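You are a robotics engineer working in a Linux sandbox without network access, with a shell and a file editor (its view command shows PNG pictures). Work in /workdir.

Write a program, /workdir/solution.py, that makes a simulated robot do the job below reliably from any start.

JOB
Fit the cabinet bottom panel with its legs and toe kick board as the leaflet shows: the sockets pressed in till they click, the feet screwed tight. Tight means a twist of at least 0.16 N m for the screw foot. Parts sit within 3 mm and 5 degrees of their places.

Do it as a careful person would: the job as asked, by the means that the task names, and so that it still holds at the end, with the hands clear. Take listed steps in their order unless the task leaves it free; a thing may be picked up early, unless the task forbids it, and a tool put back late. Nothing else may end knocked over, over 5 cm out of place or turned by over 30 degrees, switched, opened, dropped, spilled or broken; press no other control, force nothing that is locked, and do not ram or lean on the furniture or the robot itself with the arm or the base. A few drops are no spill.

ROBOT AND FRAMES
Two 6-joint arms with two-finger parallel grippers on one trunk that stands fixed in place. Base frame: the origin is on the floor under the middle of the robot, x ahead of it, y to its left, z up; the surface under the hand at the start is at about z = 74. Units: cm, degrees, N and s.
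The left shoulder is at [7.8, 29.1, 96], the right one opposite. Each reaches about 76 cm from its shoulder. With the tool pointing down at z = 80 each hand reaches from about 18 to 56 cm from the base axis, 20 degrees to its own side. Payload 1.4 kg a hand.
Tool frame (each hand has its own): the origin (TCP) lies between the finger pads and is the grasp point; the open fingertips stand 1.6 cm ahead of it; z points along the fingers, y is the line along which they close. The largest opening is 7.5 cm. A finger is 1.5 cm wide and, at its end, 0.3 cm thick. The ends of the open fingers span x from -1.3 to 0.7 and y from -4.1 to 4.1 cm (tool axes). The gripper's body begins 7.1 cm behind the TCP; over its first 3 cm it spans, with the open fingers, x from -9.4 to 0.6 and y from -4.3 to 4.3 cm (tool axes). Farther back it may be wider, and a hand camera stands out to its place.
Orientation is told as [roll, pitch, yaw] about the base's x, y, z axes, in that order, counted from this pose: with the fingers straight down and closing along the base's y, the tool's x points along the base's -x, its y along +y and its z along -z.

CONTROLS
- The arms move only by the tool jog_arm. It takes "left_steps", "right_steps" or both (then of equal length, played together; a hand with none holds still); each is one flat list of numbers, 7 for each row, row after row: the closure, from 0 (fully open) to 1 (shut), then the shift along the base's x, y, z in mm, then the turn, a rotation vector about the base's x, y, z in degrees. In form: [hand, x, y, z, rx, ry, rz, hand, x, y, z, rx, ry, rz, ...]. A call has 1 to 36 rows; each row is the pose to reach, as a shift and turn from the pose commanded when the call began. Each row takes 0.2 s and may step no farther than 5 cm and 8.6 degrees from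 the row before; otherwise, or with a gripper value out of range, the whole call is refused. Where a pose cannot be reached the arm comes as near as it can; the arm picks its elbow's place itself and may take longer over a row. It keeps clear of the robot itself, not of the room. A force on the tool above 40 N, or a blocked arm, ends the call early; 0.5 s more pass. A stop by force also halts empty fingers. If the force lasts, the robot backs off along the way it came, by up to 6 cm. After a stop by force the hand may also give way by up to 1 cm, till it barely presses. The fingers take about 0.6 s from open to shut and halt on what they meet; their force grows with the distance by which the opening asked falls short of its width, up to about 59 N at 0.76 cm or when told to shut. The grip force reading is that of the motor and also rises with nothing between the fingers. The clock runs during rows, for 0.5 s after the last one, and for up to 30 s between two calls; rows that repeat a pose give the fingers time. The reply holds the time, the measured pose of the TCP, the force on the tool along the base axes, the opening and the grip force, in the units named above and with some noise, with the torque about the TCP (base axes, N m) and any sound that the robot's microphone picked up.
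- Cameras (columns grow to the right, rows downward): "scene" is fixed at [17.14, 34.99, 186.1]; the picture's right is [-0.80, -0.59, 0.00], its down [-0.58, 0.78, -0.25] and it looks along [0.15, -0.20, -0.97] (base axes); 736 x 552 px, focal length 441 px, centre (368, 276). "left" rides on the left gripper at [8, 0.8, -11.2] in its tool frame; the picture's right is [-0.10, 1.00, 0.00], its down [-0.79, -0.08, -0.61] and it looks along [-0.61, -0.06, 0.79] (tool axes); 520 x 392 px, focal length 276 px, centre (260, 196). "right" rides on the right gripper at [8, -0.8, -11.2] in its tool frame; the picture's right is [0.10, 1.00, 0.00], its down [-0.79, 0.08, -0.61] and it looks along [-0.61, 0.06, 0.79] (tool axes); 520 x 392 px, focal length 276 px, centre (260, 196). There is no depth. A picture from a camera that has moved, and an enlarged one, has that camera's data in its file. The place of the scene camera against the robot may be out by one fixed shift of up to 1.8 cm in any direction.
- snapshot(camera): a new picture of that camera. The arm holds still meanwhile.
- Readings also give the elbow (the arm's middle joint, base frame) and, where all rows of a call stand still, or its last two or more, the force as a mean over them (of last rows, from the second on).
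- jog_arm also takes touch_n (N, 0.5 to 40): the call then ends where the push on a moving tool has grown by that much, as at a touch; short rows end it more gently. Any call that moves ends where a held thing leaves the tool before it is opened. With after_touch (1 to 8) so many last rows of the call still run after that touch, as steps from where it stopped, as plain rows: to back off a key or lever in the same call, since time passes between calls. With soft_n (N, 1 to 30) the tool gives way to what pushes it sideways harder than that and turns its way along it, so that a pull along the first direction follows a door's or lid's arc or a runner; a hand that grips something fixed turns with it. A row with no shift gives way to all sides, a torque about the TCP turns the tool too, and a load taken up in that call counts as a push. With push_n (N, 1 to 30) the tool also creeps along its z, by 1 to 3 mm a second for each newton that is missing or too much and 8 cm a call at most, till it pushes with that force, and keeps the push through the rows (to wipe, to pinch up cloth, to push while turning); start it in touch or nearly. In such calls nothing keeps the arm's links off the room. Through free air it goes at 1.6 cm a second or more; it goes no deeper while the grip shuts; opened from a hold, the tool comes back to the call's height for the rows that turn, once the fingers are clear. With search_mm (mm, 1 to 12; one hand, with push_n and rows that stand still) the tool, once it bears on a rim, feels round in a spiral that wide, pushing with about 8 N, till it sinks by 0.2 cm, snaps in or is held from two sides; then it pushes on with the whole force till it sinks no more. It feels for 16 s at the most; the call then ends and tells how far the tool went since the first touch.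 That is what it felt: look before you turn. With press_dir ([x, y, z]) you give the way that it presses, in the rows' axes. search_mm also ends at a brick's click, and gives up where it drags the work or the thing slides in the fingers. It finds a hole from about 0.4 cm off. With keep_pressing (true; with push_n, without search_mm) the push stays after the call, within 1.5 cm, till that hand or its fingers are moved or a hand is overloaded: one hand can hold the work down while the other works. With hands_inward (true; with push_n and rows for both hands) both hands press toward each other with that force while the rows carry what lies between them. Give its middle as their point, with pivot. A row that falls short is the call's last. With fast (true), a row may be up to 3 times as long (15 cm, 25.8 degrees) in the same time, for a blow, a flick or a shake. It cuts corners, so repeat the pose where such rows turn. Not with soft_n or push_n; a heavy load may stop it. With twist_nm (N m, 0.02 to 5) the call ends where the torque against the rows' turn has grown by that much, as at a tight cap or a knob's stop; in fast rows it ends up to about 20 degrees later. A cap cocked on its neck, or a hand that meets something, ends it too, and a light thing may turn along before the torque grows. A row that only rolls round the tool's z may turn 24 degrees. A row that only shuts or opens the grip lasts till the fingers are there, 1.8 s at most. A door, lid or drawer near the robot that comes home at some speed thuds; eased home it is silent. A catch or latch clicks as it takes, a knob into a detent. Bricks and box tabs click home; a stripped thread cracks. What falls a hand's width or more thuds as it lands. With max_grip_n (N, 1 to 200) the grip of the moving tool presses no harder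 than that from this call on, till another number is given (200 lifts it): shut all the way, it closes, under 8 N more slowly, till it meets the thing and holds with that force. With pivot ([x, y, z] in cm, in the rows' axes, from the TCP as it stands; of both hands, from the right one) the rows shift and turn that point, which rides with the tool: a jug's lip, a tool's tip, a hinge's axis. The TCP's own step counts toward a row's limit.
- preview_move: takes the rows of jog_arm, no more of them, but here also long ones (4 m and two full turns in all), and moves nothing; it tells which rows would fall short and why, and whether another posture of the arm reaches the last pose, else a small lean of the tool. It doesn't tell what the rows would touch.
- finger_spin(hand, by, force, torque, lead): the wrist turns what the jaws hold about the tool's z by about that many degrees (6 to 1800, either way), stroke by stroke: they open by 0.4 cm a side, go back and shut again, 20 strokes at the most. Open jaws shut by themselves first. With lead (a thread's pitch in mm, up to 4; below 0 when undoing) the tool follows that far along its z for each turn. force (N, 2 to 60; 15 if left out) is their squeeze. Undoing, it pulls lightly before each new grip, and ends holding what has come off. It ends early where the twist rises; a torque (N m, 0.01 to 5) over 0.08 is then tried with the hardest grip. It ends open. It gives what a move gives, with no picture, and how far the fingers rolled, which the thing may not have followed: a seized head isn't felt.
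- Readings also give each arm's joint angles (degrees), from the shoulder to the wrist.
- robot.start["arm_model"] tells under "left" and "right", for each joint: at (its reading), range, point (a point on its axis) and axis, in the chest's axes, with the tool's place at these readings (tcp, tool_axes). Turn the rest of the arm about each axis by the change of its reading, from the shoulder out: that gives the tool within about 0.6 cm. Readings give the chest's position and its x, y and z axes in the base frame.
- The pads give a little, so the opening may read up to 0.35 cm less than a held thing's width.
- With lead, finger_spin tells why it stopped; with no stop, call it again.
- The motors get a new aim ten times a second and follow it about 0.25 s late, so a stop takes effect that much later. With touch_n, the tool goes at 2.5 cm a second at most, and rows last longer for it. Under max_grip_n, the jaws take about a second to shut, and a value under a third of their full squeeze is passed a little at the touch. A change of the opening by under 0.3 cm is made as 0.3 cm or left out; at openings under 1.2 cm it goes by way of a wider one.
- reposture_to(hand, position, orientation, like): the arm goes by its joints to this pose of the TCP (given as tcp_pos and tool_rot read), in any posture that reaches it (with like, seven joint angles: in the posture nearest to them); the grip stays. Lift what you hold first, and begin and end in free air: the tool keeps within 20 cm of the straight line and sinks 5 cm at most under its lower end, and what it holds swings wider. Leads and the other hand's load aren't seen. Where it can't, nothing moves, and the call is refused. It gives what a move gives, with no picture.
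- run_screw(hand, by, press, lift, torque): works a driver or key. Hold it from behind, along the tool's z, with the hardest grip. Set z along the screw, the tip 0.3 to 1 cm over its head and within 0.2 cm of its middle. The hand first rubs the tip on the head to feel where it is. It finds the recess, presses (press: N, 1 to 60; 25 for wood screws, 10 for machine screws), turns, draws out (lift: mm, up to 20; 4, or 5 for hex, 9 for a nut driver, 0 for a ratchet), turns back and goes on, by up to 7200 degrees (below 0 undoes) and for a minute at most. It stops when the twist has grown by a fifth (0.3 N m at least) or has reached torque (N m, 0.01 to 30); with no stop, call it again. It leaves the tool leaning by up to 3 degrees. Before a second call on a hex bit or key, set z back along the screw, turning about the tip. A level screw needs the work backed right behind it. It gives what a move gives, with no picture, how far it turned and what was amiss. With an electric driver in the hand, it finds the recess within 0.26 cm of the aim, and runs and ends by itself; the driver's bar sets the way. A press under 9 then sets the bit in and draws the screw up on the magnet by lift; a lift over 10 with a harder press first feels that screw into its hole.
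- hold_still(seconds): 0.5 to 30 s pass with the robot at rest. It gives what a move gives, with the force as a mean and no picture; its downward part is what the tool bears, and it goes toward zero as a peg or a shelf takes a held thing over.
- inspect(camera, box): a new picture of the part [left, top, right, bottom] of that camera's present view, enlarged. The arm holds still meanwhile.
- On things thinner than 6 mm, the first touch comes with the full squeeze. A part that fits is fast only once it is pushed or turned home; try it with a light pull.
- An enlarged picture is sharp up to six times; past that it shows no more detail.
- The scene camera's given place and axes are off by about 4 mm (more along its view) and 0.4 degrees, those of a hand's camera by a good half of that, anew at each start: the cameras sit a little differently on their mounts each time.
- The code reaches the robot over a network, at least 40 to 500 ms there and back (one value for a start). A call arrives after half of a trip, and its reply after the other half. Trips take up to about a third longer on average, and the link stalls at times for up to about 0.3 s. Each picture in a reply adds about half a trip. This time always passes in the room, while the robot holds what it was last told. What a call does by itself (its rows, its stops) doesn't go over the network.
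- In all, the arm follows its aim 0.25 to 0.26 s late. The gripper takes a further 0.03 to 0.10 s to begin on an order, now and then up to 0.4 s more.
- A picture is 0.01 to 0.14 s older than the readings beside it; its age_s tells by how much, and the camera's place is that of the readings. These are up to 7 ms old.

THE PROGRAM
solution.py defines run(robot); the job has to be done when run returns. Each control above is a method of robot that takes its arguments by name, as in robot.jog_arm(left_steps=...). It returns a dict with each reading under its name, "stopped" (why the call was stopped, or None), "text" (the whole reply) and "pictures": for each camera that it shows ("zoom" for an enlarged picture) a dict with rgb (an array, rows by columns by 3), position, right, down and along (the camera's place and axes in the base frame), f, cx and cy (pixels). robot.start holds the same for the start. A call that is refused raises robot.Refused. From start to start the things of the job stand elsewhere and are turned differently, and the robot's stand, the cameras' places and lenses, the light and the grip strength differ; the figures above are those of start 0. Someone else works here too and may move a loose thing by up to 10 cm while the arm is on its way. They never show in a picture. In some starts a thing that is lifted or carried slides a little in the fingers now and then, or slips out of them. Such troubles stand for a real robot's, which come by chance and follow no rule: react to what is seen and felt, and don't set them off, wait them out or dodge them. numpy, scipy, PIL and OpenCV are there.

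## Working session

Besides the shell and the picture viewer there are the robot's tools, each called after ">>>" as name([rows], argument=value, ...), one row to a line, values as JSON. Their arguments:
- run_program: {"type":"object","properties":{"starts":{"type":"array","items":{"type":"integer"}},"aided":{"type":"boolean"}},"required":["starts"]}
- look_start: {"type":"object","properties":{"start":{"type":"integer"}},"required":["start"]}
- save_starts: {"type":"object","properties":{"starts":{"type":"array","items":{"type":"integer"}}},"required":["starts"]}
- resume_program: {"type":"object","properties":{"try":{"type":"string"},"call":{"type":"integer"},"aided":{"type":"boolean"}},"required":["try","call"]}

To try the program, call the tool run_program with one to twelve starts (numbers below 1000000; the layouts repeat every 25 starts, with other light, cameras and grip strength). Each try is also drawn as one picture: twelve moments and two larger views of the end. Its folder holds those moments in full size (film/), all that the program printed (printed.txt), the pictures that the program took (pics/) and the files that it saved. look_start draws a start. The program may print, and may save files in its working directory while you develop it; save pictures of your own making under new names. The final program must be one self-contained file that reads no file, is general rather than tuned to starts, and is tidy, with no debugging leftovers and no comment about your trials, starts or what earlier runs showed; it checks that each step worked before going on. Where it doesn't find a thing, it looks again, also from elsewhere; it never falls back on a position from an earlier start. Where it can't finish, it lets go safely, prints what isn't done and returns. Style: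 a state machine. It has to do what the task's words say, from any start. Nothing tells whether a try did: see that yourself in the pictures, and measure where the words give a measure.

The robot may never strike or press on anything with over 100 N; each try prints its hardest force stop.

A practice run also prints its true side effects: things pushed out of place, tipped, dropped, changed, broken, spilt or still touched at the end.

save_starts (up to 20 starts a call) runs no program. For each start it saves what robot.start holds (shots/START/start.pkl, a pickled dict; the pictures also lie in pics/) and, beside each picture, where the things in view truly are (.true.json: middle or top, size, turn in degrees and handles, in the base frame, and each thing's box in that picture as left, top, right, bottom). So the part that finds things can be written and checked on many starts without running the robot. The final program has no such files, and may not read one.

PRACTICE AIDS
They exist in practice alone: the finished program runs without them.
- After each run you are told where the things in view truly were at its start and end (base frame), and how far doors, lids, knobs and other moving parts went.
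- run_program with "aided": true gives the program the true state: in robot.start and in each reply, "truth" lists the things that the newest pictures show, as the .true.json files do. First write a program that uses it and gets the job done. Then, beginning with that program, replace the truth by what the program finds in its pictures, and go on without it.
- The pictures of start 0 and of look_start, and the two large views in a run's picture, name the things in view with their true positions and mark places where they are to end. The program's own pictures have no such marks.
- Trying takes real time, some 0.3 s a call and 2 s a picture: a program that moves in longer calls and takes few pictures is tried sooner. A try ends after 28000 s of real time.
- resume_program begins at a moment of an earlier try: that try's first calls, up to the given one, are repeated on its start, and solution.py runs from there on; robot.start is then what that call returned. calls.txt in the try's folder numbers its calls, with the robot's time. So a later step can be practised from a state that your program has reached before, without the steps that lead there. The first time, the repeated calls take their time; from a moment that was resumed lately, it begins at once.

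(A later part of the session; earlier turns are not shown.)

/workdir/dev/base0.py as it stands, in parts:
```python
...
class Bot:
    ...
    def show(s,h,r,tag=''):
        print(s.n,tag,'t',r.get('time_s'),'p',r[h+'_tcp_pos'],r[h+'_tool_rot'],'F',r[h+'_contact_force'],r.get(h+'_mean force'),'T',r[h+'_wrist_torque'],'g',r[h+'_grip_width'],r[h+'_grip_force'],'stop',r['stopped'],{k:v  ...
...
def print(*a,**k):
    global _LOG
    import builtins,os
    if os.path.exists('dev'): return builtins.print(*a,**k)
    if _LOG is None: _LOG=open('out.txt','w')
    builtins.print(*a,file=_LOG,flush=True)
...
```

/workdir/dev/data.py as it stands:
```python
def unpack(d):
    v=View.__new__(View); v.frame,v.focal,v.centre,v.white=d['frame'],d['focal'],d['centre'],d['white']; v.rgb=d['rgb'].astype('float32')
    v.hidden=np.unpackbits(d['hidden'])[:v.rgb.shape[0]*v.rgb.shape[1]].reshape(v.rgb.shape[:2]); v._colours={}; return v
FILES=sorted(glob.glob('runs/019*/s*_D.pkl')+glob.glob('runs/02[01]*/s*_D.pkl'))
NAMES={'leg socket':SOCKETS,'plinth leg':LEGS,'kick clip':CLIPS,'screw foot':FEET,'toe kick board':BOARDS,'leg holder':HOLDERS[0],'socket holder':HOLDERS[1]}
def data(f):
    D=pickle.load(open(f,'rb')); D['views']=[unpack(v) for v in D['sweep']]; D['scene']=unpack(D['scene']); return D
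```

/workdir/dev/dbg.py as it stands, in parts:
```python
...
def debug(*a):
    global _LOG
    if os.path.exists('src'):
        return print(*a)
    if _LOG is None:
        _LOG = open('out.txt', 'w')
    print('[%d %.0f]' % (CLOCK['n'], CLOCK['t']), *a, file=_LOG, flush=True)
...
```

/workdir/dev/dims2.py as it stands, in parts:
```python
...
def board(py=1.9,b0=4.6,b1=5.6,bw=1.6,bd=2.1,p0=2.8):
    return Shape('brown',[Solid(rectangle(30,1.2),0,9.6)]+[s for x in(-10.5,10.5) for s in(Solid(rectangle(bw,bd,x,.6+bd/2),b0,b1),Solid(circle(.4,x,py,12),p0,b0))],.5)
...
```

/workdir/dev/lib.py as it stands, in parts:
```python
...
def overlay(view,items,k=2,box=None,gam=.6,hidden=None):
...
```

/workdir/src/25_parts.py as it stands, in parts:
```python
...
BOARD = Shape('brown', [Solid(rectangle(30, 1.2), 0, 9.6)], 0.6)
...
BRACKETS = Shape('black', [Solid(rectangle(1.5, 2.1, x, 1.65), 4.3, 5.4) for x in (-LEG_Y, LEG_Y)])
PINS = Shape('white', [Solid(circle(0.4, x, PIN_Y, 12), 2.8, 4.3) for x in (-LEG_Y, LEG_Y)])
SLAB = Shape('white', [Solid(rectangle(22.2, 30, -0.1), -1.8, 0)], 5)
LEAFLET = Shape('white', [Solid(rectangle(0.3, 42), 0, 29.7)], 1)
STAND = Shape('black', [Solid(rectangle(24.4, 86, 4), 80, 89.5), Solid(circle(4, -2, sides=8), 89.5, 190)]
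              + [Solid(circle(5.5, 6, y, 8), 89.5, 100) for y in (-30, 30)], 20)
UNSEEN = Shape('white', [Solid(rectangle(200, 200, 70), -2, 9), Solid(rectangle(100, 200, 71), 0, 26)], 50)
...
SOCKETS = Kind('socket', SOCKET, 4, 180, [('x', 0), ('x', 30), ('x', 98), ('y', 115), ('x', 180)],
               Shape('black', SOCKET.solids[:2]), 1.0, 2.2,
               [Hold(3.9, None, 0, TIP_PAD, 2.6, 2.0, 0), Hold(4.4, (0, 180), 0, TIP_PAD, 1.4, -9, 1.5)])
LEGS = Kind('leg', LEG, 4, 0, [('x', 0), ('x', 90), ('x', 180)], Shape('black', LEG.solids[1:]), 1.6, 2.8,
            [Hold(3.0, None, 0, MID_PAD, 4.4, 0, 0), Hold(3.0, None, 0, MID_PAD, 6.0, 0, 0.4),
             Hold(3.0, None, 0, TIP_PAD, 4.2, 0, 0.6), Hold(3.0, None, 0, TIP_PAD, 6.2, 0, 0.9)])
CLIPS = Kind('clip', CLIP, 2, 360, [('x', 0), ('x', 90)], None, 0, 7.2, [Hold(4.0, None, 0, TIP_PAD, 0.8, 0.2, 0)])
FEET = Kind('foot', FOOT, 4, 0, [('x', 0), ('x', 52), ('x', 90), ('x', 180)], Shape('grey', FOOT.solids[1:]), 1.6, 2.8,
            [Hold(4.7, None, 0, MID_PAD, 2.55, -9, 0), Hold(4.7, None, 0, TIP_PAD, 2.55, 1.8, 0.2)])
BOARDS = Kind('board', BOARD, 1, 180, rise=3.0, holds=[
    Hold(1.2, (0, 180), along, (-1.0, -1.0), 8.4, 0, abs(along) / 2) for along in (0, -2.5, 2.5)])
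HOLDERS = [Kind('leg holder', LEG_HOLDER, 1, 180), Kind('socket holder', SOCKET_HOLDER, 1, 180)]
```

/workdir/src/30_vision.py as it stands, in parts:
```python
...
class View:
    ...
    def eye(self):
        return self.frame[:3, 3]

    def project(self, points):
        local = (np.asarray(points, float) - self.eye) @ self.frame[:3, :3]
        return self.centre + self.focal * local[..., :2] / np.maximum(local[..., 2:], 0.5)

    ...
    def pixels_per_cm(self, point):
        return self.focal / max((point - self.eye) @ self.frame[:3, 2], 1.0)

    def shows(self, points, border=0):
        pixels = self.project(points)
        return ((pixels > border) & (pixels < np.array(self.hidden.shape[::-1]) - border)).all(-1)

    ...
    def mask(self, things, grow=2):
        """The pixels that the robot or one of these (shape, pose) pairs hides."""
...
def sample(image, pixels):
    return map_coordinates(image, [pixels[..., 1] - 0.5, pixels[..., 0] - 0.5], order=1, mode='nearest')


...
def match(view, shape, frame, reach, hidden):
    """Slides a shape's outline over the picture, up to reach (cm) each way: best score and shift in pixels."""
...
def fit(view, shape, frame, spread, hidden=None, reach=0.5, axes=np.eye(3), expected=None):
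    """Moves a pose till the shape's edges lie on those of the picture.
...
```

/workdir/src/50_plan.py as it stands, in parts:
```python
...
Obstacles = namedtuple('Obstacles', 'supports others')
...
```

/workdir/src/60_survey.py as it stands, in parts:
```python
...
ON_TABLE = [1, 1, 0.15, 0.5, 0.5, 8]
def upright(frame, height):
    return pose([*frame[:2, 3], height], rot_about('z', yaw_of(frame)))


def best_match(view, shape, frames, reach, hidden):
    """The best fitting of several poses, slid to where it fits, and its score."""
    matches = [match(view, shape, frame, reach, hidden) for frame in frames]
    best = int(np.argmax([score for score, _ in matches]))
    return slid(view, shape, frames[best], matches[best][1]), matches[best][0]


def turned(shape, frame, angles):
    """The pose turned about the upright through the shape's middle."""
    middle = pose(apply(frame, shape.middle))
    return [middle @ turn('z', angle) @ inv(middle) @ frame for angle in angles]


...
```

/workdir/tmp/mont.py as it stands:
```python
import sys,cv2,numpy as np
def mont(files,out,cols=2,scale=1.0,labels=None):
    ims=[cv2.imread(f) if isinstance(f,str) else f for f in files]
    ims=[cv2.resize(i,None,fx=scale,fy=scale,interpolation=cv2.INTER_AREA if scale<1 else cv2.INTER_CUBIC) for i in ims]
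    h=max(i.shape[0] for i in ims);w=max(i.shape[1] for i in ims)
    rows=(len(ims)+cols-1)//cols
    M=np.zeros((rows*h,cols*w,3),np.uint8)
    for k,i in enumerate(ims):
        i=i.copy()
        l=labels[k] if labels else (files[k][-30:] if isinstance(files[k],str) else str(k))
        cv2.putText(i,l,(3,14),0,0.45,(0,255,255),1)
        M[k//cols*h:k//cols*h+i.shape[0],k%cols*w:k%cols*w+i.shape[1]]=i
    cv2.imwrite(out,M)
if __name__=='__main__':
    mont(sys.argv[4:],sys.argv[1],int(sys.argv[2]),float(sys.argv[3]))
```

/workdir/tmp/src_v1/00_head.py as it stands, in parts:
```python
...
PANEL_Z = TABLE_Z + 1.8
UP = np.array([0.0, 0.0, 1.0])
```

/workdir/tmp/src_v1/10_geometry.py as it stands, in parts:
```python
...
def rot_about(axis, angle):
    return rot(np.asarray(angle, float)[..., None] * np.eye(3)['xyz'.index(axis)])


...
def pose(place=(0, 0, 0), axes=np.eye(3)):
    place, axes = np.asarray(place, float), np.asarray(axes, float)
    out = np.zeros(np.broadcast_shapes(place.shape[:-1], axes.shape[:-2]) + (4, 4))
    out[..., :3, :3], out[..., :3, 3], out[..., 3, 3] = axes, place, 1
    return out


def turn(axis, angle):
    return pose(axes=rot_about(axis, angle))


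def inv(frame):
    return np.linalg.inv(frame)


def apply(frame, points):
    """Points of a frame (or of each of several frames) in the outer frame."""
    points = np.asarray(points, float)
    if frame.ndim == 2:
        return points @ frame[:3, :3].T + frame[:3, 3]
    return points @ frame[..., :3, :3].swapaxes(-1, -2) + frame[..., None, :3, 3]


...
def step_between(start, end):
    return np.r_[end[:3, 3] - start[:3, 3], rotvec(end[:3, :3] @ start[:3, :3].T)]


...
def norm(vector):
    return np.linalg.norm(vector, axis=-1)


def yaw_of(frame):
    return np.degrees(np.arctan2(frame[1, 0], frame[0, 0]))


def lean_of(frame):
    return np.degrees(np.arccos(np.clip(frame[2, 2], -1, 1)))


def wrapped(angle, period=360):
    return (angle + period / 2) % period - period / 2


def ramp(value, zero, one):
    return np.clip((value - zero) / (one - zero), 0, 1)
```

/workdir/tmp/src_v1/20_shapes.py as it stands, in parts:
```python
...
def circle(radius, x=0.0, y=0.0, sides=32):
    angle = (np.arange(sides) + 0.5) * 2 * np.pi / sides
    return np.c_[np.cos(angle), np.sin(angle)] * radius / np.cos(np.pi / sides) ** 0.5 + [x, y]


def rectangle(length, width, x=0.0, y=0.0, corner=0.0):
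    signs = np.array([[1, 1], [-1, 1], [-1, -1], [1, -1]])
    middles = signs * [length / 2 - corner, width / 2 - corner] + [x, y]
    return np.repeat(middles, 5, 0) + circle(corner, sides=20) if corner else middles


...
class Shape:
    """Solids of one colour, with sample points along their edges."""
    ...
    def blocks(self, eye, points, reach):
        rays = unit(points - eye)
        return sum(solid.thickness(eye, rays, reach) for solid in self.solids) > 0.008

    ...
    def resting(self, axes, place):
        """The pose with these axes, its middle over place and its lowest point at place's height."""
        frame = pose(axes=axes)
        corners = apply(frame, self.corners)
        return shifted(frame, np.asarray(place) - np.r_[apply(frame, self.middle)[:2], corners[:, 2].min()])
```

View /workdir/tmp/a.jpg

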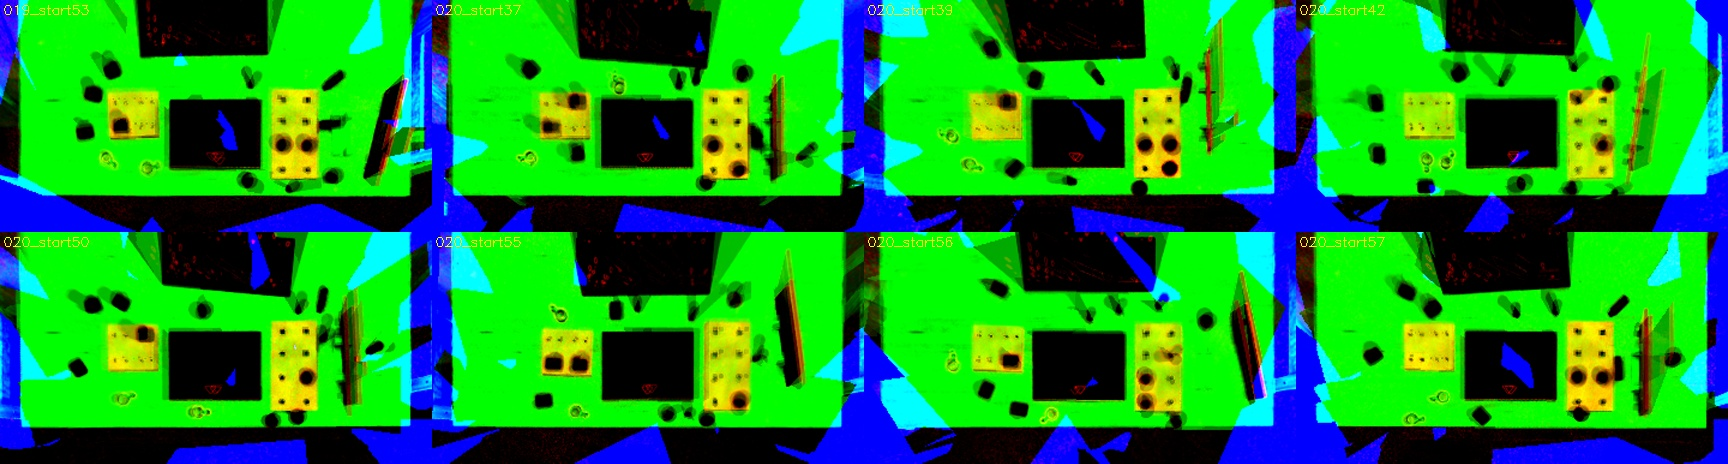

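```bash
cd /workdir && git init -q 2>/dev/null; cat > src/65_world.py <<'EOF'


# ---------------------------------------------------------------- what lies on the table

CELL = 0.4


class Part:
    """A thing that has been found."""

    def __init__(self, kind, frame, sunk=False):
        self.kind, self.frame, self.sunk = kind, frame, sunk
        self.tenon_known, self.set_downs, self.failures, self.shunned = False, 0, 0, []

    @property
    def shape(self):
        return self.kind.sunk if self.sunk else self.kind.shape

    @property
    def middle(self):
        return apply(self.frame, self.kind.shape.middle)

    @property
    def things(self):
        return [(shape, self.frame) for shape in ([BOARD, BRACKETS, PINS] if self.kind is BOARDS else [self.shape])]


def seen_share(view, shape, frame, hidden):
    points = apply(frame, shape.points[::3])
    points = points[view.shows(points, 1) & ((points - view.eye) @ view.frame[:3, 2] > 5)]
    return (sample(hidden, view.project(points)) == 0).sum() / len(shape.points[::3])


class World:
    """The panel, the loose parts round it and those fitted to it."""

    def __init__(self, panel):
        self.panel, self.loose, self.fitted = panel, [], {}
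        self.fixtures = [(STAND, np.eye(4)), (UNSEEN, panel)]
        self.grid = np.stack(np.meshgrid(np.arange(-32, 48, CELL), np.arange(-76, 76, CELL), [-1.8], indexing='ij'), -1)[:, :, 0]
        self.grid = self.grid + panel[:3, 3]
        self.table = np.ones(self.grid.shape[:2], np.uint8)

    def place_panel(self, frame):
        """The fitted parts go where the panel goes."""
        frame = upright(frame, PANEL_Z)
        for part in self.fitted.values():
            part.frame = frame @ inv(self.panel) @ part.frame
        self.panel = frame

    def parts(self, kind):
        return [part for part in self.loose if part.kind is kind]

    def missing(self, kind):
        return kind.count - sum(part.kind is kind for part in [*self.loose, *self.fitted.values()])

    def supports(self):
        return [(SLAB, self.panel)] + [thing for kind in HOLDERS for part in self.parts(kind) for thing in part.things]

    def things(self, but=None):
        return [thing for part in [*self.loose, *self.fitted.values()] if part is not but and part.kind.holds
                for thing in part.things]

    def obstacles(self, but=None):
        return Obstacles(self.supports(), self.fixtures + self.things(but))

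    def hiding(self, view, shape, frame, but=None):
        """The pixels in which other things hide this one or can be taken for it."""
        points = apply(frame, shape.points[::7])
        reach = norm(points - view.eye) - 0.6
        things = [(other, at) for other, at in self.things(but) + self.supports() if other is not shape or but is None]
        things = [(other, at) for other, at in things + [thing for thing in self.fixtures if thing[0] is LEAFLET]
                  if (other.colour == shape.colour and other is not SLAB)
                  or other.blocks(apply(inv(at), view.eye), apply(inv(at), points), reach).any()]
        return view.mask(things)

    def evidence(self, views, shape, frame, but=None):
        """How well the views show the shape at this pose, and how much of it they could show."""
        scores, weights = [0], [1e-3]
        for view in views:
            if seen_share(view, shape, frame, view.hidden) > 0.25:
                hidden = self.hiding(view, shape, frame, but)
                scores.append(match(view, shape, frame, 0.7, hidden)[0])
                weights.append(ramp(seen_share(view, shape, frame, hidden), 0.25, 0.9))
        return np.average(scores, weights=weights), sum(weights)

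    def plan(self, views, colour, height, things=()):
        """For each cell of the table, the colour that the views show at a height over it, and whether any does."""
        grid, total, count = self.grid + height * UP, 0, 0
        for view in views:
            pixels = view.project(grid)
            seen = view.shows(grid, 2) & (sample(view.mask(things), pixels) == 0) & ((grid - view.eye) @ view.frame[:3, 2] > 5)
            total, count = total + seen * sample(view.colour(colour), pixels), count + seen
        return (total / (count + 0.1)).astype(np.float32), (count > 0).astype(np.float32)

    def find_table(self, views):
        wood = cv2.morphologyEx((self.plan(views, 'wood', 0)[0] > 0.6).astype(np.uint8), cv2.MORPH_OPEN, np.ones((13, 13), np.uint8))
        outline = max(cv2.findContours(wood, cv2.RETR_EXTERNAL, cv2.CHAIN_APPROX_SIMPLE)[0], key=cv2.contourArea)
        self.table = cv2.fillConvexPoly(np.zeros_like(wood), cv2.convexHull(outline), 1)

    def find_leaflet(self, view):
        """The leaflet leans behind the panel; it takes the place of the room that was kept clear so far."""
        guess = self.panel @ pose([24, 0, -1.8], rot_about('y', 30))
        guess, _ = best_match(view, LEAFLET, turned(LEAFLET, guess, range(-16, 17, 4)), 10, view.hidden)
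        found = fit(view, LEAFLET, guess, [2, 2, 0.5, 0.5, 2, 4], reach=1.2)
        self.fixtures = [(STAND, np.eye(4)), (LEAFLET, found.frame)]
        return found

    def candidates(self, views, kind):
        """The places where a thing of this kind may lie, with its heading if it is a long one; the likeliest first."""
        large = kind.shape.size.max() > 10
        things = [thing for thing in self.things() + self.fixtures[1:] if thing[0].colour == kind.shape.colour or not large]
        colour, seen = self.plan(views, kind.shape.colour, min(kind.shape.size[2], 6) * (1 if large else 0.6), things)
        headings, scores = range(0, 180, 4) if large else [0], []
        for heading in headings:
            outline = rectangle(*kind.shape.size[:2]) if large else circle(2.0)
            corners = (outline @ rot_about('z', heading)[:2, :2].T / CELL)[:, ::-1]
            half = int(abs(corners).max()) + 6
            inside = cv2.fillConvexPoly(np.zeros((2 * half + 1,) * 2, np.float32), np.int32((corners + half) * 16), 1, shift=4)
            around = cv2.dilate(inside, np.ones((11, 11), np.uint8)) - inside
            inner, outer = (cv2.filter2D(colour, -1, kernel) / (0.8 * cv2.filter2D(seen, -1, kernel) + 0.2 * kernel.sum())
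                            for kernel in (inside, around))
            scores.append(inner - 0.6 * outer)
        score, heading = np.max(scores, 0) * self.table, np.argmax(scores, 0)
        peaks = np.argwhere((score == cv2.dilate(score, np.ones((9, 9), np.uint8))) & (score > 0.15))
        return [(self.grid[tuple(at)], headings[heading[tuple(at)]]) for at in sorted(peaks, key=lambda at: -score[tuple(at)])]

    def rests(self, kind, place, heading):
        """The ways in which a thing may rest at a place: each a list of poses, and whether it is sunk in a holder."""
        if kind.shape.size.max() > 10:
            yield [kind.shape.resting(rot_about('z', heading + angle), place) for angle in range(-6, 7, 2)], False
            return
        under = [(shape, abs(apply(inv(frame), place))[:2] - shape.size[:2] / 2) for shape, frame in self.supports()]
        heights = {1.8 for _, gap in under if gap.max() < 1} | ({0} if all(gap.max() > -2 for _, gap in under) else set())
        for axis, lean in kind.leans:
            headings = np.arange(0, 360 if lean % 180 else kind.period or 1, 15)
            levels = [(height, False) for height in heights]
            if lean == 0 and kind.sunk and any(shape is not SLAB and gap.max() < 0 for shape, gap in under):
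                levels.insert(0, (1.8 - kind.depth, True))
            for height, sunk in levels:
                yield [kind.shape.resting(axes, place + height * UP) for axes in rot_about('z', headings) @ rot_about(axis, lean)], sunk

    def identify(self, views, kind, place, heading=0, but=None):
        """The thing of this kind near a place, and how sure that is."""
        best = None, 0
        for frames, sunk in self.rests(kind, place, heading):
            shape = kind.sunk if sunk else kind.shape
            shares = [seen_share(view, shape, frames[0], view.hidden) for view in views]
            masks = {view: self.hiding(view, shape, frames[0], but) for view, share in zip(views, shares) if share > 0.25}
            for view in sorted(masks, key=lambda view: -seen_share(view, shape, frames[0], masks[view]) ** 3 * view.pixels_per_cm(place))[:2]:
                guess, score = best_match(view, shape, frames, 2.5, masks[view])
                if score > 0.3:
                    found = fit(view, shape, guess, ON_TABLE, masks[view])
                    score, weight = self.evidence(views, shape, found.frame, but)
                    sure = (0.7 * score + 0.3 * found.support) * ramp(weight, -0.5, 0.8)
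                    if sure > best[1] + 0.02:
                        best = Part(kind, found.frame, sunk), sure
            if best[1] > 0.85:
                break
        return best

    def facing(self, views, board):
        """The board's pose with its brackets on the side where they show."""
        frames = [board.frame @ turn('z', angle) for angle in (0, 180)]
        scores = [sum(np.prod(self.evidence(views, Shape('black', [solid]), frame, board)) for solid in BRACKETS.solids) for frame in frames]
        debug('facing', scores)
        return frames[int(np.argmax(scores))]

    def update(self, views):
        """Forgets the loose things that the views show to be gone, and looks for all that are missing."""
        for part in list(self.loose):
            score, weight = self.evidence(views, part.shape, part.frame, part)
            if score < 0.3 and weight > 0.7:
                debug('gone', part.kind.name, part.middle, score, weight)
                self.loose.remove(part)
        for kinds in ([BOARDS], HOLDERS, [CLIPS], [FEET], [SOCKETS, LEGS]):
            found = [self.identify(views, kind, *place) for kind in kinds if self.missing(kind)
                     for place in self.candidates(views, kind)[:2 * self.missing(kind) + 2 + 4 * (len(kinds) > 1 and bool(kind.holds))]]
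            for part, sure in sorted(found, key=lambda result: -result[1]):
                if part: debug('   cand', part.kind.name, part.middle, '%.2f lean %.0f' % (sure, lean_of(part.frame)), part.sunk)
                if sure > 0.5 and self.missing(part.kind) and all(
                        norm(part.middle - other.middle) > 2.8 for other in [*self.loose, *self.fitted.values()] if other.kind.holds and part.kind.holds):
                    self.loose.append(part)
                    if part.kind is BOARDS:
                        part.frame = self.facing(views, part)
EOF
cat > tmp/p2.py <<'EOF'
exec(open('dev/lib.py').read()); exec(open('dev/data.py').read())
ims=[]
sel=[f for f in FILES if len(sys.argv)<2 or any(a in f for a in sys.argv[1:])]
if len(sel)>2: debug=lambda *a:None
for f in sel:
    D=data(f); w=World(D['panel']); V=D['views']+[D['scene']]; t=time.time()
    w.find_table(V); r=w.find_leaflet(D['scene']); w.update(V)
    print(f[5:16],'%.1fs'%(time.time()-t),'leaflet',step_between(D['panel']@pose([24,0,-1.8],rot_about('y',30)),r.frame),'%.2f %.2f'%(r.support,r.score))
    left=list(w.loose); worst=0
    for t in D['truth']:
        k=NAMES.get(t['name'])
        if not k: continue
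        c=np.array(t['centre'])+D['off']; ps=[p for p in left if p.kind is k and norm(p.middle-c)<3]
        if not ps: print('   MISSED',t['name'],c,t['yaw'],t['tilt']); continue
        p=ps[0]; left.remove(p); d=p.middle-c
        dy=wrapped(yaw_of(p.frame)-t['yaw']+(90 if k is CLIPS or not k.holds else 0),360 if k is BOARDS else k.period or 1e-3)
        if k is BOARDS: d=apply(p.frame,[0,1.05,4.8])-c
        if norm(d)>.7 or abs(dy)>4 or abs(lean_of(p.frame)-t['tilt'])>3: print('   off',k.name,d,'dyaw %.1f lean %.0f/%.0f'%(dy,lean_of(p.frame),t['tilt']),p.sunk)
    for p in left: print('   extra',p.kind.name,p.middle)
    ims.append(overlay(D['scene'],w.things()+w.supports()+w.fixtures[1:],1))
mont(ims,'tmp/a.jpg',3,.9)
EOF
python tmp/p2.py
```

```text
019_start53 15.7s leaflet [ 1.29  3.77 -1.76 -0.72 -0.04 -0.47] 0.49 0.61
   MISSED plinth leg [ 26.98 -18.75  77.8 ] 73.0 0
   MISSED plinth leg [ 47.88 -31.85  75.9 ] 42.0 79
   MISSED plinth leg [ 61.98 -32.65  75.5 ] 38.0 90
   MISSED toe kick board [ 45.38 -46.45  78.8 ] -14.0 0
   MISSED screw foot [29.28 -4.95 75.6 ] -96.0 0
   MISSED screw foot [ 30.88 -32.35  75.6 ] -154.0 0
   MISSED screw foot [ 40.88 -16.45  75.8 ] -90.0 0
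   MISSED screw foot [ 40.88 -24.45  75.8 ] -90.0 0
   MISSED leg holder [ 44.78 -20.45  74.9 ] -90.0 0
   extra foot [22.98 57.84 76.34]
020_start37 14.5s leaflet [ 0.9   1.28 -1.35  1.   -7.58 -3.68] 0.66 0.58
   MISSED plinth leg [ 36.61 -31.91  77.8 ] 177.0 0
   MISSED plinth leg [60.01  8.19 77.8 ] -14.0 0
   MISSED plinth leg [61.51  2.69 77.8 ] 18.0 0
   MISSED plinth leg [ 43.41 -17.01  75.5 ] 106.0 90
   MISSED toe kick board [ 43.91 -21.71  79.4 ] 0.0 0
   MISSED screw foot [ 32.21 -11.41  75.8 ] -90.0 0
   MISSED screw foot [40.01 -3.41 75.8 ] -90.0 0
   MISSED screw foot [ 63.11 -12.81  75.6 ] -62.0 0
   MISSED leg holder [43.91 -7.41 74.9 ] -90.0 0
   extra leg [45.67 84.66 75.49]
020_start39 12.5s leaflet [ 1.77 -1.07 -1.13  0.39 -5.66  1.8 ] 0.51 0.49
   MISSED plinth leg [22.97 21.19 77.8 ] 101.0 0
   off leg [ 0.92  0.12 -0.04] dyaw 0.0 lean 180/0 False
   MISSED kick clip [28.57 54.59 74.8 ] -22.0 0
   MISSED kick clip [38.37 62.59 74.8 ] 163.0 0
   MISSED toe kick board [ 47.57 -22.21  79.4 ] 1.0 0
   MISSED leg socket [56.27 33.49 75.8 ] -16.0 0
   MISSED leg socket [27.67 40.59 75.8 ] -41.0 0
   MISSED leg socket [66.47 47.39 75.8 ] 10.0 0
   MISSED leg socket [48.67 42.29 76.6 ] -90.0 0
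   MISSED socket holder [44.67 46.59 74.9 ] -90.0 0
   extra socket holder [45.06 -6.59 74.8 ]
020_start42 13.5s leaflet [ 3.96  1.05 -0.91 -0.03 -7.72 -1.96] 0.54 0.50
   off leg [ 0.66  0.17 -0.38] dyaw 0.0 lean 0/0 False
   MISSED kick clip [31.4  38.11 74.8 ] -91.0 0
   MISSED kick clip [32.3  31.01 74.8 ] 55.0 0
   MISSED toe kick board [ 43.3  -31.09  79.4 ] -9.0 0
   MISSED leg socket [33.9  53.81 75.8 ] -179.0 0
   MISSED leg socket [23.5  38.51 75.8 ] -88.0 0
   MISSED leg socket [60.6  27.01 75.8 ] -59.0 0
   off foot [ 0.2  -0.29 -0.08] dyaw -0.0 lean 0/7 False
   MISSED leg socket [51.   54.21 75.8 ] -177.0 0
   MISSED socket holder [46.7  37.01 74.9 ] -90.0 0
   extra socket holder [ 34.49 -16.57  74.87]
020_start50 13.0s leaflet [ 1.98 -3.59 -1.36  1.08 -6.45 -5.1 ] 0.66 0.55
   MISSED plinth leg [ 61.13 -26.28  75.5 ] -103.0 90
   MISSED plinth leg [ 44.83 -41.98  77.8 ] -90.0 0
   MISSED plinth leg [ 49.13 -26.88  77.8 ] 164.0 0
   MISSED plinth leg [ 58.23 -18.58  77.8 ] -141.0 0
   off clip [-0.31  0.09  0.07] dyaw -5.4 lean 0/0 False
   MISSED toe kick board [ 41.83 -32.48  79.4 ] 2.0 0
   MISSED screw foot [22.73 -9.78 75.6 ] 156.0 52
   MISSED leg socket [39.53 53.92 75.8 ] -149.0 0
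   MISSED screw foot [ 23.33 -17.98  75.6 ] 172.0 0
   MISSED screw foot [ 36.03 -21.18  75.8 ] -90.0 0
   MISSED leg holder [ 39.93 -17.18  74.9 ] -90.0 0
   extra foot [40.26 54.9  76.33]
   extra leg [30.75 74.76 75.47]
   extra leg [51.58 74.83 75.45]
   extra leg [38.25 74.81 75.45]
020_start55 13.3s leaflet [-1.36  0.76 -1.45 -0.6  -0.51 -0.58] 0.49 0.58
   MISSED plinth leg [ 52.68 -45.78  77.8 ] 118.0 0
   MISSED plinth leg [ 65.98 -24.28  77.8 ] 84.0 0
   MISSED plinth leg [ 34.38 -23.28  77.8 ] -106.0 0
   MISSED plinth leg [68.98 -6.48 77.8 ] 157.0 0
   MISSED toe kick board [ 57.88 -53.18  79.4 ] 8.0 0
   MISSED screw foot [ 32.38 -29.18  75.6 ] -4.0 0
   MISSED screw foot [ 38.18 -39.98  75.8 ] -90.0 0
   MISSED screw foot [ 71.08 -37.78  75.6 ] 88.0 0
   MISSED leg holder [ 49.88 -35.98  74.9 ] -90.0 0
   extra leg holder [54.01 10.69 74.86]
   extra leg [40.5  56.1  75.51]
   extra leg [61.13 56.09 75.52]
   extra leg [45.98 55.64 75.51]
   extra leg [51.5 56.1 75.5]
020_start56 13.9s leaflet [ 1.41 -3.15  0.14 -0.01 -1.49 -0.33] 0.71 0.47
   MISSED plinth leg [66.16 12.32 77.8 ] -117.0 0
   MISSED plinth leg [ 54.06 -14.48  78.  ] -90.0 0
   MISSED plinth leg [68.86  2.52 77.8 ] -23.0 0
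   MISSED plinth leg [ 70.16 -10.38  77.8 ] -80.0 0
   MISSED kick clip [33.76 25.82 74.8 ] -143.0 0
   MISSED toe kick board [ 53.66 -38.98  78.8 ] -169.0 0
   MISSED screw foot [38.46 -6.48 75.8 ] -90.0 0
   off socket [ 0.16  0.12 -0.9 ] dyaw -0.2 lean 0/0 False
   MISSED screw foot [ 32.76 -16.38  75.6 ] -27.0 0
   MISSED screw foot [46.26 -6.48 75.8 ] -90.0 0
   MISSED screw foot [ 64.66 -26.08  75.6 ] -73.0 0
   MISSED socket holder [55.96 42.32 74.9 ] -92.0 0
   MISSED leg holder [ 50.16 -10.48  74.9 ] -90.0 0
   extra leg [57.25 81.7  75.5 ]
020_start57 12.2s leaflet [ 1.09  1.54  0.93 -0.17  0.88  4.13] 1.00 0.75
   MISSED plinth leg [ 40.31 -26.22  75.5 ] 93.0 90
   off leg [ 0.59 -0.   -0.03] dyaw -0.0 lean 180/0 False
   MISSED plinth leg [ 60.11 -25.92  75.5 ] 45.0 90
   MISSED plinth leg [58.81 -5.62 77.8 ] -142.0 0
   MISSED toe kick board [ 39.61 -32.72  79.4 ] 0.0 0
   MISSED screw foot [ 25.01 -13.82  75.7 ] -62.0 6
   MISSED screw foot [ 42.61 -43.32  75.6 ] -111.0 0
   MISSED screw foot [ 36.81 -13.12  75.8 ] -90.0 0
   MISSED screw foot [ 36.81 -21.12  75.8 ] -90.0 0
   MISSED leg holder [ 40.71 -17.12  74.9 ] -90.0 0
   extra leg holder [46.79 29.76 74.81]
```

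```bash
cd /workdir && python - <<'EOF'
s=open('src/65_world.py').read()
a=s.index("    def find_table"); b=s.index("    def find_leaflet")
s=s[:a]+'''    def find_table(self, views):
        """The rectangle round the panel that is mostly wood."""
        wood, seen = self.plan(views, 'wood', 0)
        gain = np.where(norm(self.grid - self.panel[:3, 3]) < 18, 0.5, seen * (wood - 0.6))
        sums = np.cumsum(np.median(gain[35:130], 0))
        columns = slice(sums[:len(sums) // 2].argmin() + 4, sums.argmax() - 3)
        sums = np.cumsum(np.median(gain[:, columns], 1))
        self.table[:] = 0
        self.table[sums[:len(sums) // 2].argmin() + 3:, columns] = 1

'''+s[b:]
s=s.replace("pose([24, 0, -1.8], rot_about('y', 30))","pose([25, 0, -0.9], rot_about('y', 31))").replace("[2, 2, 0.5, 0.5, 2, 4], reach=1.2","[2, 2, 0.1, 0.2, 0.3, 4], reach=1.5")
open('src/65_world.py','w').write(s)
EOF
sed -i "s/pose(\[24,0,-1.8\],rot_about('y',30))/pose([25,0,-.9],rot_about('y',31))/" tmp/p2.py; python tmp/p2.py
```

```text
019_start53 12.9s leaflet [-1.08  3.31 -0.17  0.29  0.02  3.75] 0.26 0.62
   off leg [ 0.03 -0.21 -0.4 ] dyaw -0.0 lean 90/79 False
   off socket [ 0.41  0.14 -0.86] dyaw -0.2 lean 0/0 False
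   MISSED socket holder [50.98 32.75 74.9 ] -88.0 0
   extra socket holder [ 38.42 -20.55  74.91]
020_start37 14.7s leaflet [-1.29  1.2   0.04 -0.05  0.22 -4.15] 0.99 0.74
   off board [-0.42  0.14 -0.64] dyaw -0.1 lean 0/0 False
   MISSED socket holder [49.91 45.79 74.9 ] -90.0 0
   extra socket holder [49.77 -7.08 74.47]
020_start39 17.4s leaflet [-0.39 -1.54 -0.13 -0.31 -0.16  2.93] 0.54 0.54
   off leg [ 0.92  0.12 -0.04] dyaw 0.0 lean 180/0 False
   MISSED toe kick board [ 47.57 -22.21  79.4 ] 1.0 0
020_start42 21.2s leaflet [ 1.94  0.79  0.1  -0.09  0.07 -2.03] 0.83 0.63
   MISSED toe kick board [ 43.3  -31.09  79.4 ] -9.0 0
   off foot [ 0.2  -0.29 -0.08] dyaw -0.0 lean 0/7 False
020_start50 18.4s leaflet [ -1.53  -2.33  -0.04  -0.15  -0.2  -11.  ] 0.19 0.54
   off clip [-0.31  0.09  0.07] dyaw -5.4 lean 0/0 False
   off socket [ 0.27  0.38 -0.73] dyaw 0.3 lean 0/0 False
   MISSED socket holder [45.93 36.02 74.9 ] -90.0 0
   extra socket holder [ 33.71 -17.28  74.93]
020_start55 17.0s leaflet [-1.29  0.63  0.03  0.01 -0.18  0.71] 1.00 0.69
   off board [ 0.05 -0.38 -0.59] dyaw -0.4 lean 0/0 False
   off socket [ 0.48 -0.19 -0.82] dyaw -0.3 lean 0/0 False
   MISSED socket holder [54.28 16.92 74.9 ] -92.0 0
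   extra socket holder [ 44.1  -36.15  74.67]
020_start56 18.2s leaflet [ 0.09 -3.13  0.05  0.05 -0.1  -0.3 ] 1.00 0.69
   off leg [-0.81 -0.59 -0.02] dyaw -0.0 lean 1/0 True
   MISSED kick clip [33.76 25.82 74.8 ] -143.0 0
   off board [-1.22  0.07 -0.19] dyaw 1.2 lean 1/0 False
   off socket [ 0.16  0.12 -0.9 ] dyaw -0.2 lean 0/0 False
   off foot [-1.   -0.5   0.02] dyaw 0.0 lean 0/0 False
   off foot [-0.72 -0.65 -0.11] dyaw -0.0 lean 0/0 False
   MISSED socket holder [55.96 42.32 74.9 ] -92.0 0
   extra socket holder [ 56.11 -11.03  74.88]
020_start57 16.9s leaflet [ 0.09  1.56  0.02 -0.06 -0.08  4.17] 1.00 0.75
   off leg [ 0.59  0.   -0.02] dyaw 0.0 lean 180/0 False
   off leg [ 0.59 -0.21 -0.02] dyaw -0.0 lean 180/0 False
   off foot [-0.36 -0.01 -0.16] dyaw -0.0 lean 0/6 False
```

View /workdir/tmp/a.jpg

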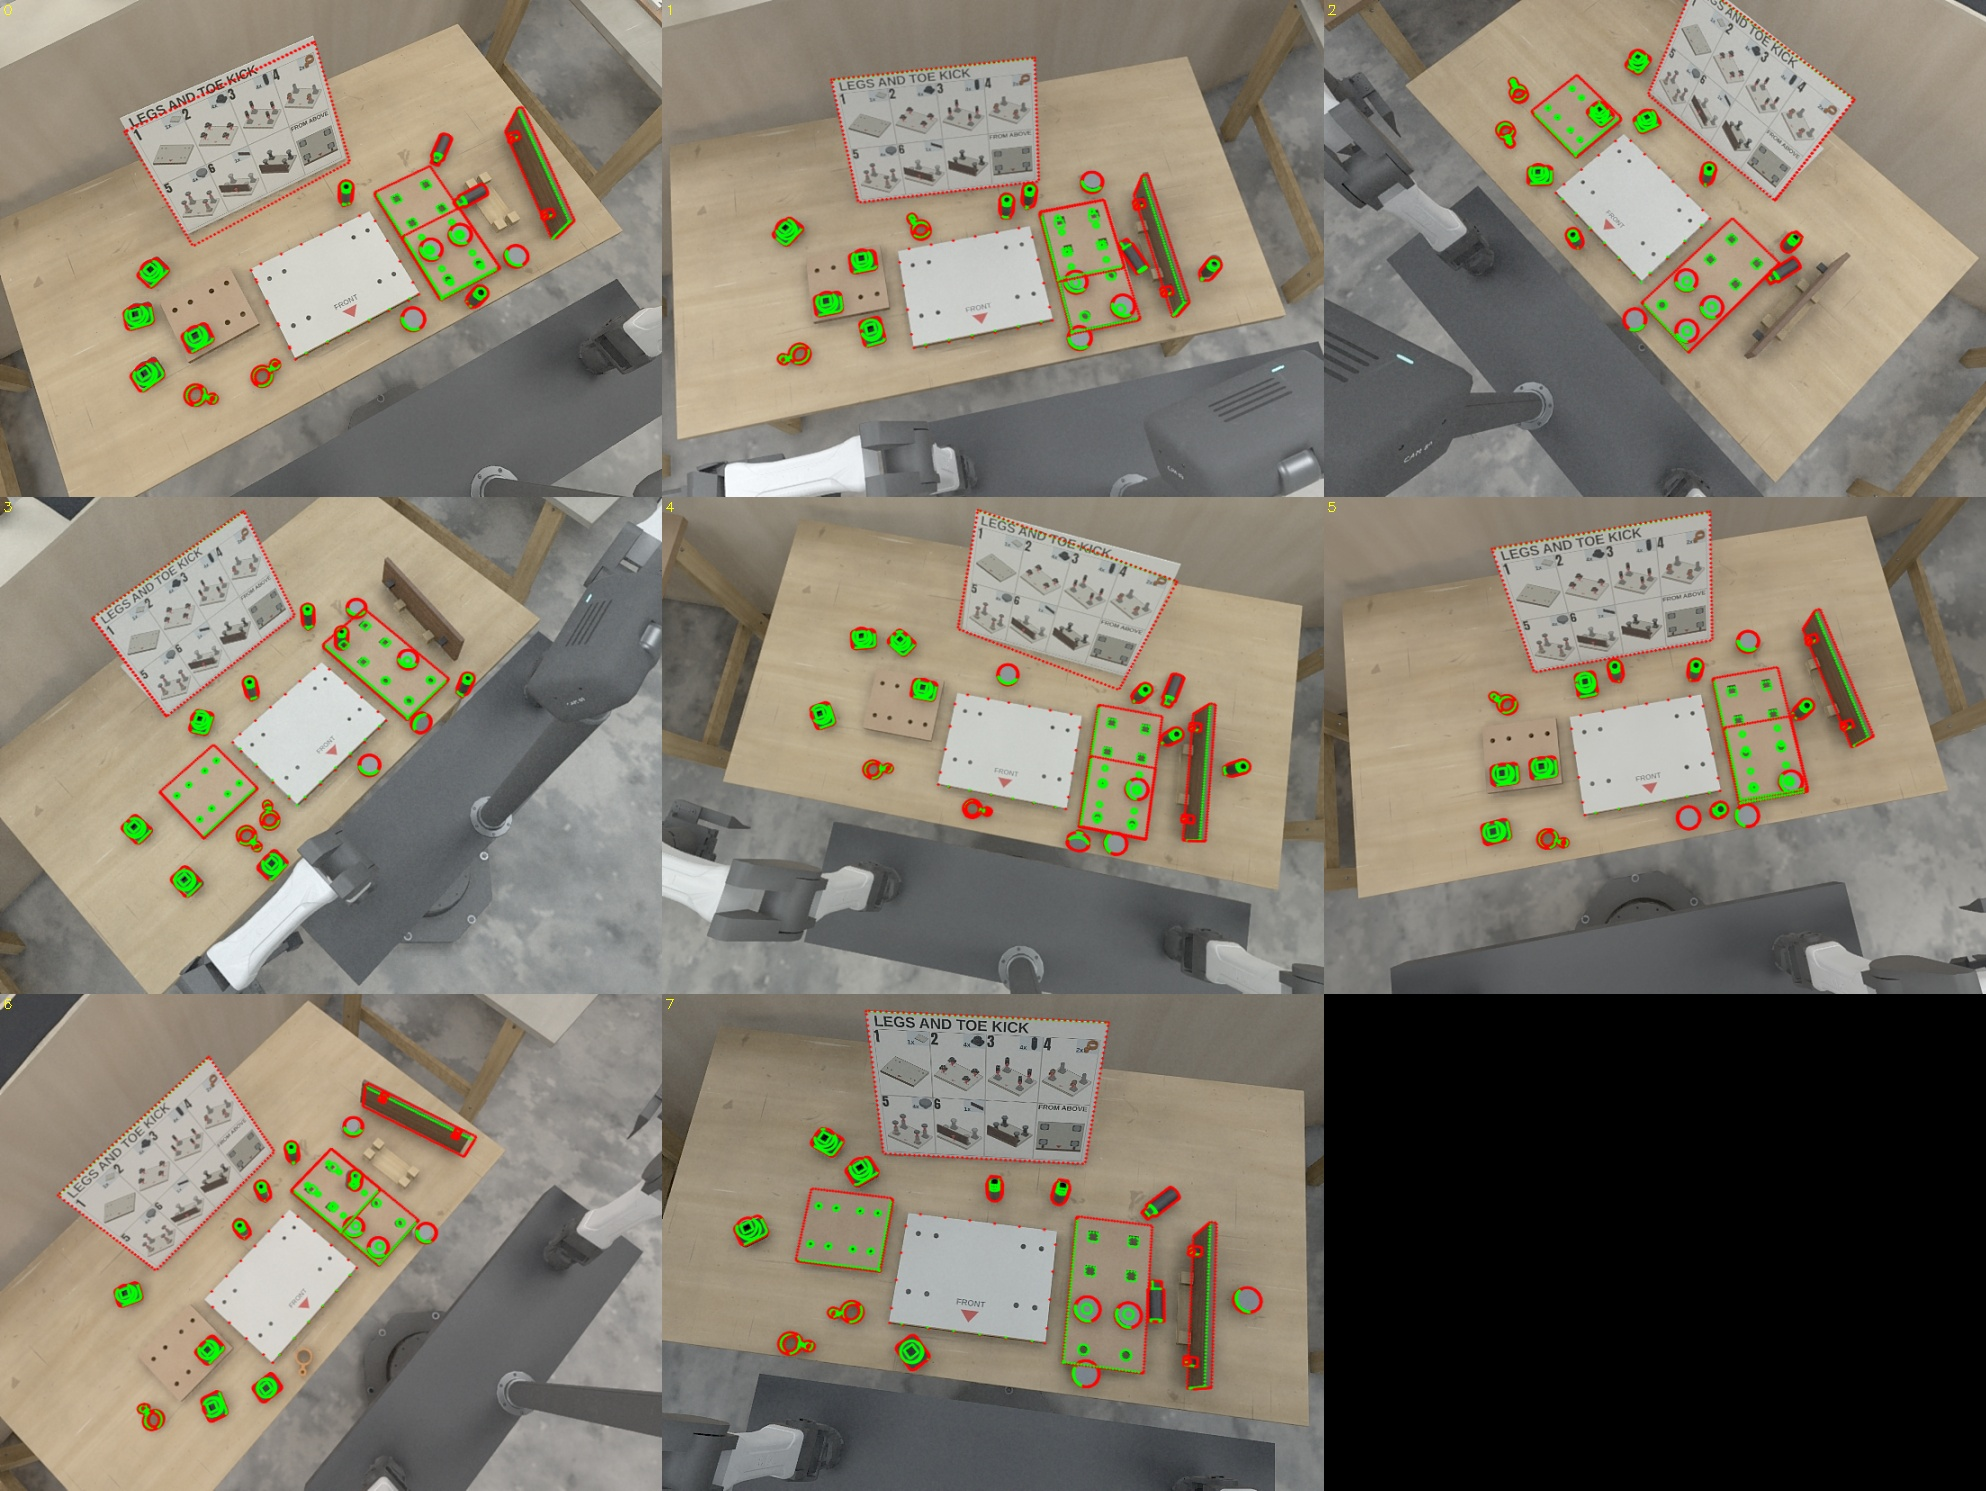

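```bash
cd /workdir && python - <<'EOF'
s=open('src/65_world.py').read()
s=s.replace("for kinds in ([BOARDS], HOLDERS, [CLIPS], [FEET], [SOCKETS, LEGS]):","for kinds in ([BOARDS], HOLDERS[:1], HOLDERS[1:], [CLIPS], [FEET], [SOCKETS, LEGS]):")
s=s.replace("things = [thing for thing in self.things() + self.fixtures[1:] if thing[0].colour == kind.shape.colour or not large]","""things = [thing for thing in self.things() + self.supports() if thing[0].colour == kind.shape.colour
                  or (thing[0] is BOARD and not large)] + self.fixtures[1:]""")
open('src/65_world.py','w').write(s)
EOF
python tmp/p2.py start39 start56 | grep -v "cand leg\|cand socket \[\|cand foot"
cat > tmp/p3.py <<'EOF'
exec(open('dev/lib.py').read()); exec(open('dev/data.py').read())
ims=[]
for f in FILES:
    if any(a in f for a in sys.argv[2:]):
        D=data(f)
        for v in D['views'][4:]+[D['scene']]:
            a=cv2.resize(overlay(v,[],1),(520,392)); b=cv2.resize((np.dstack([v.colour(sys.argv[1])]*3)*255).astype('uint8'),(520,392))
            ims.append(np.vstack([a,b]))
mont(ims,'tmp/a.jpg',5,.75)
EOF
python tmp/p3.py brown start39 start42
```

```text
   cand board [ 47.89 -23.05  78.97] 0.38 lean 1 False
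   cand board [ 53.78 -22.6   78.76] 0.21 lean 0 False
   cand socket holder [44.66 47.01 74.91] 0.64 lean 0 False
   cand clip [38.41 63.03 74.81] 0.70 lean 0 False
   cand clip [28.57 54.76 74.86] 0.67 lean 0 False
020_start39 17.6s leaflet [-0.39 -1.54 -0.13 -0.31 -0.16  2.93] 0.54 0.54
   off leg [ 0.92  0.12 -0.04] dyaw 0.0 lean 180/0 False
   MISSED toe kick board [ 47.57 -22.21  79.4 ] 1.0 0
   cand board [ 52.22 -37.88  78.6 ] 0.73 lean 1 False
facing [np.float64(0.048284068107022904), np.float64(0.32300216276556826)]
   cand board [ 55.87 -37.1   78.58] 0.62 lean 1 False
   cand socket holder [55.89 42.41 74.78] 0.49 lean 0 False
   cand clip [51.79 57.8  74.75] 0.60 lean 0 False
   cand clip [51.79 57.8  74.75] 0.60 lean 0 False
   cand clip [33.67 25.88 74.8 ] 0.48 lean 0 False
020_start56 15.3s leaflet [ 0.09 -3.13  0.05  0.05 -0.1  -0.3 ] 1.00 0.69
   off leg [-0.81 -0.59 -0.02] dyaw -0.0 lean 1/0 True
   MISSED kick clip [33.76 25.82 74.8 ] -143.0 0
   off board [-1.22  0.07 -0.19] dyaw 1.2 lean 1/0 False
   off socket [ 0.16  0.12 -0.9 ] dyaw -0.2 lean 0/0 False
   off foot [-1.   -0.5   0.02] dyaw 0.0 lean 0/0 False
   off foot [-0.72 -0.65 -0.11] dyaw -0.0 lean 0/0 False
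   MISSED socket holder [55.96 42.32 74.9 ] -92.0 0
```

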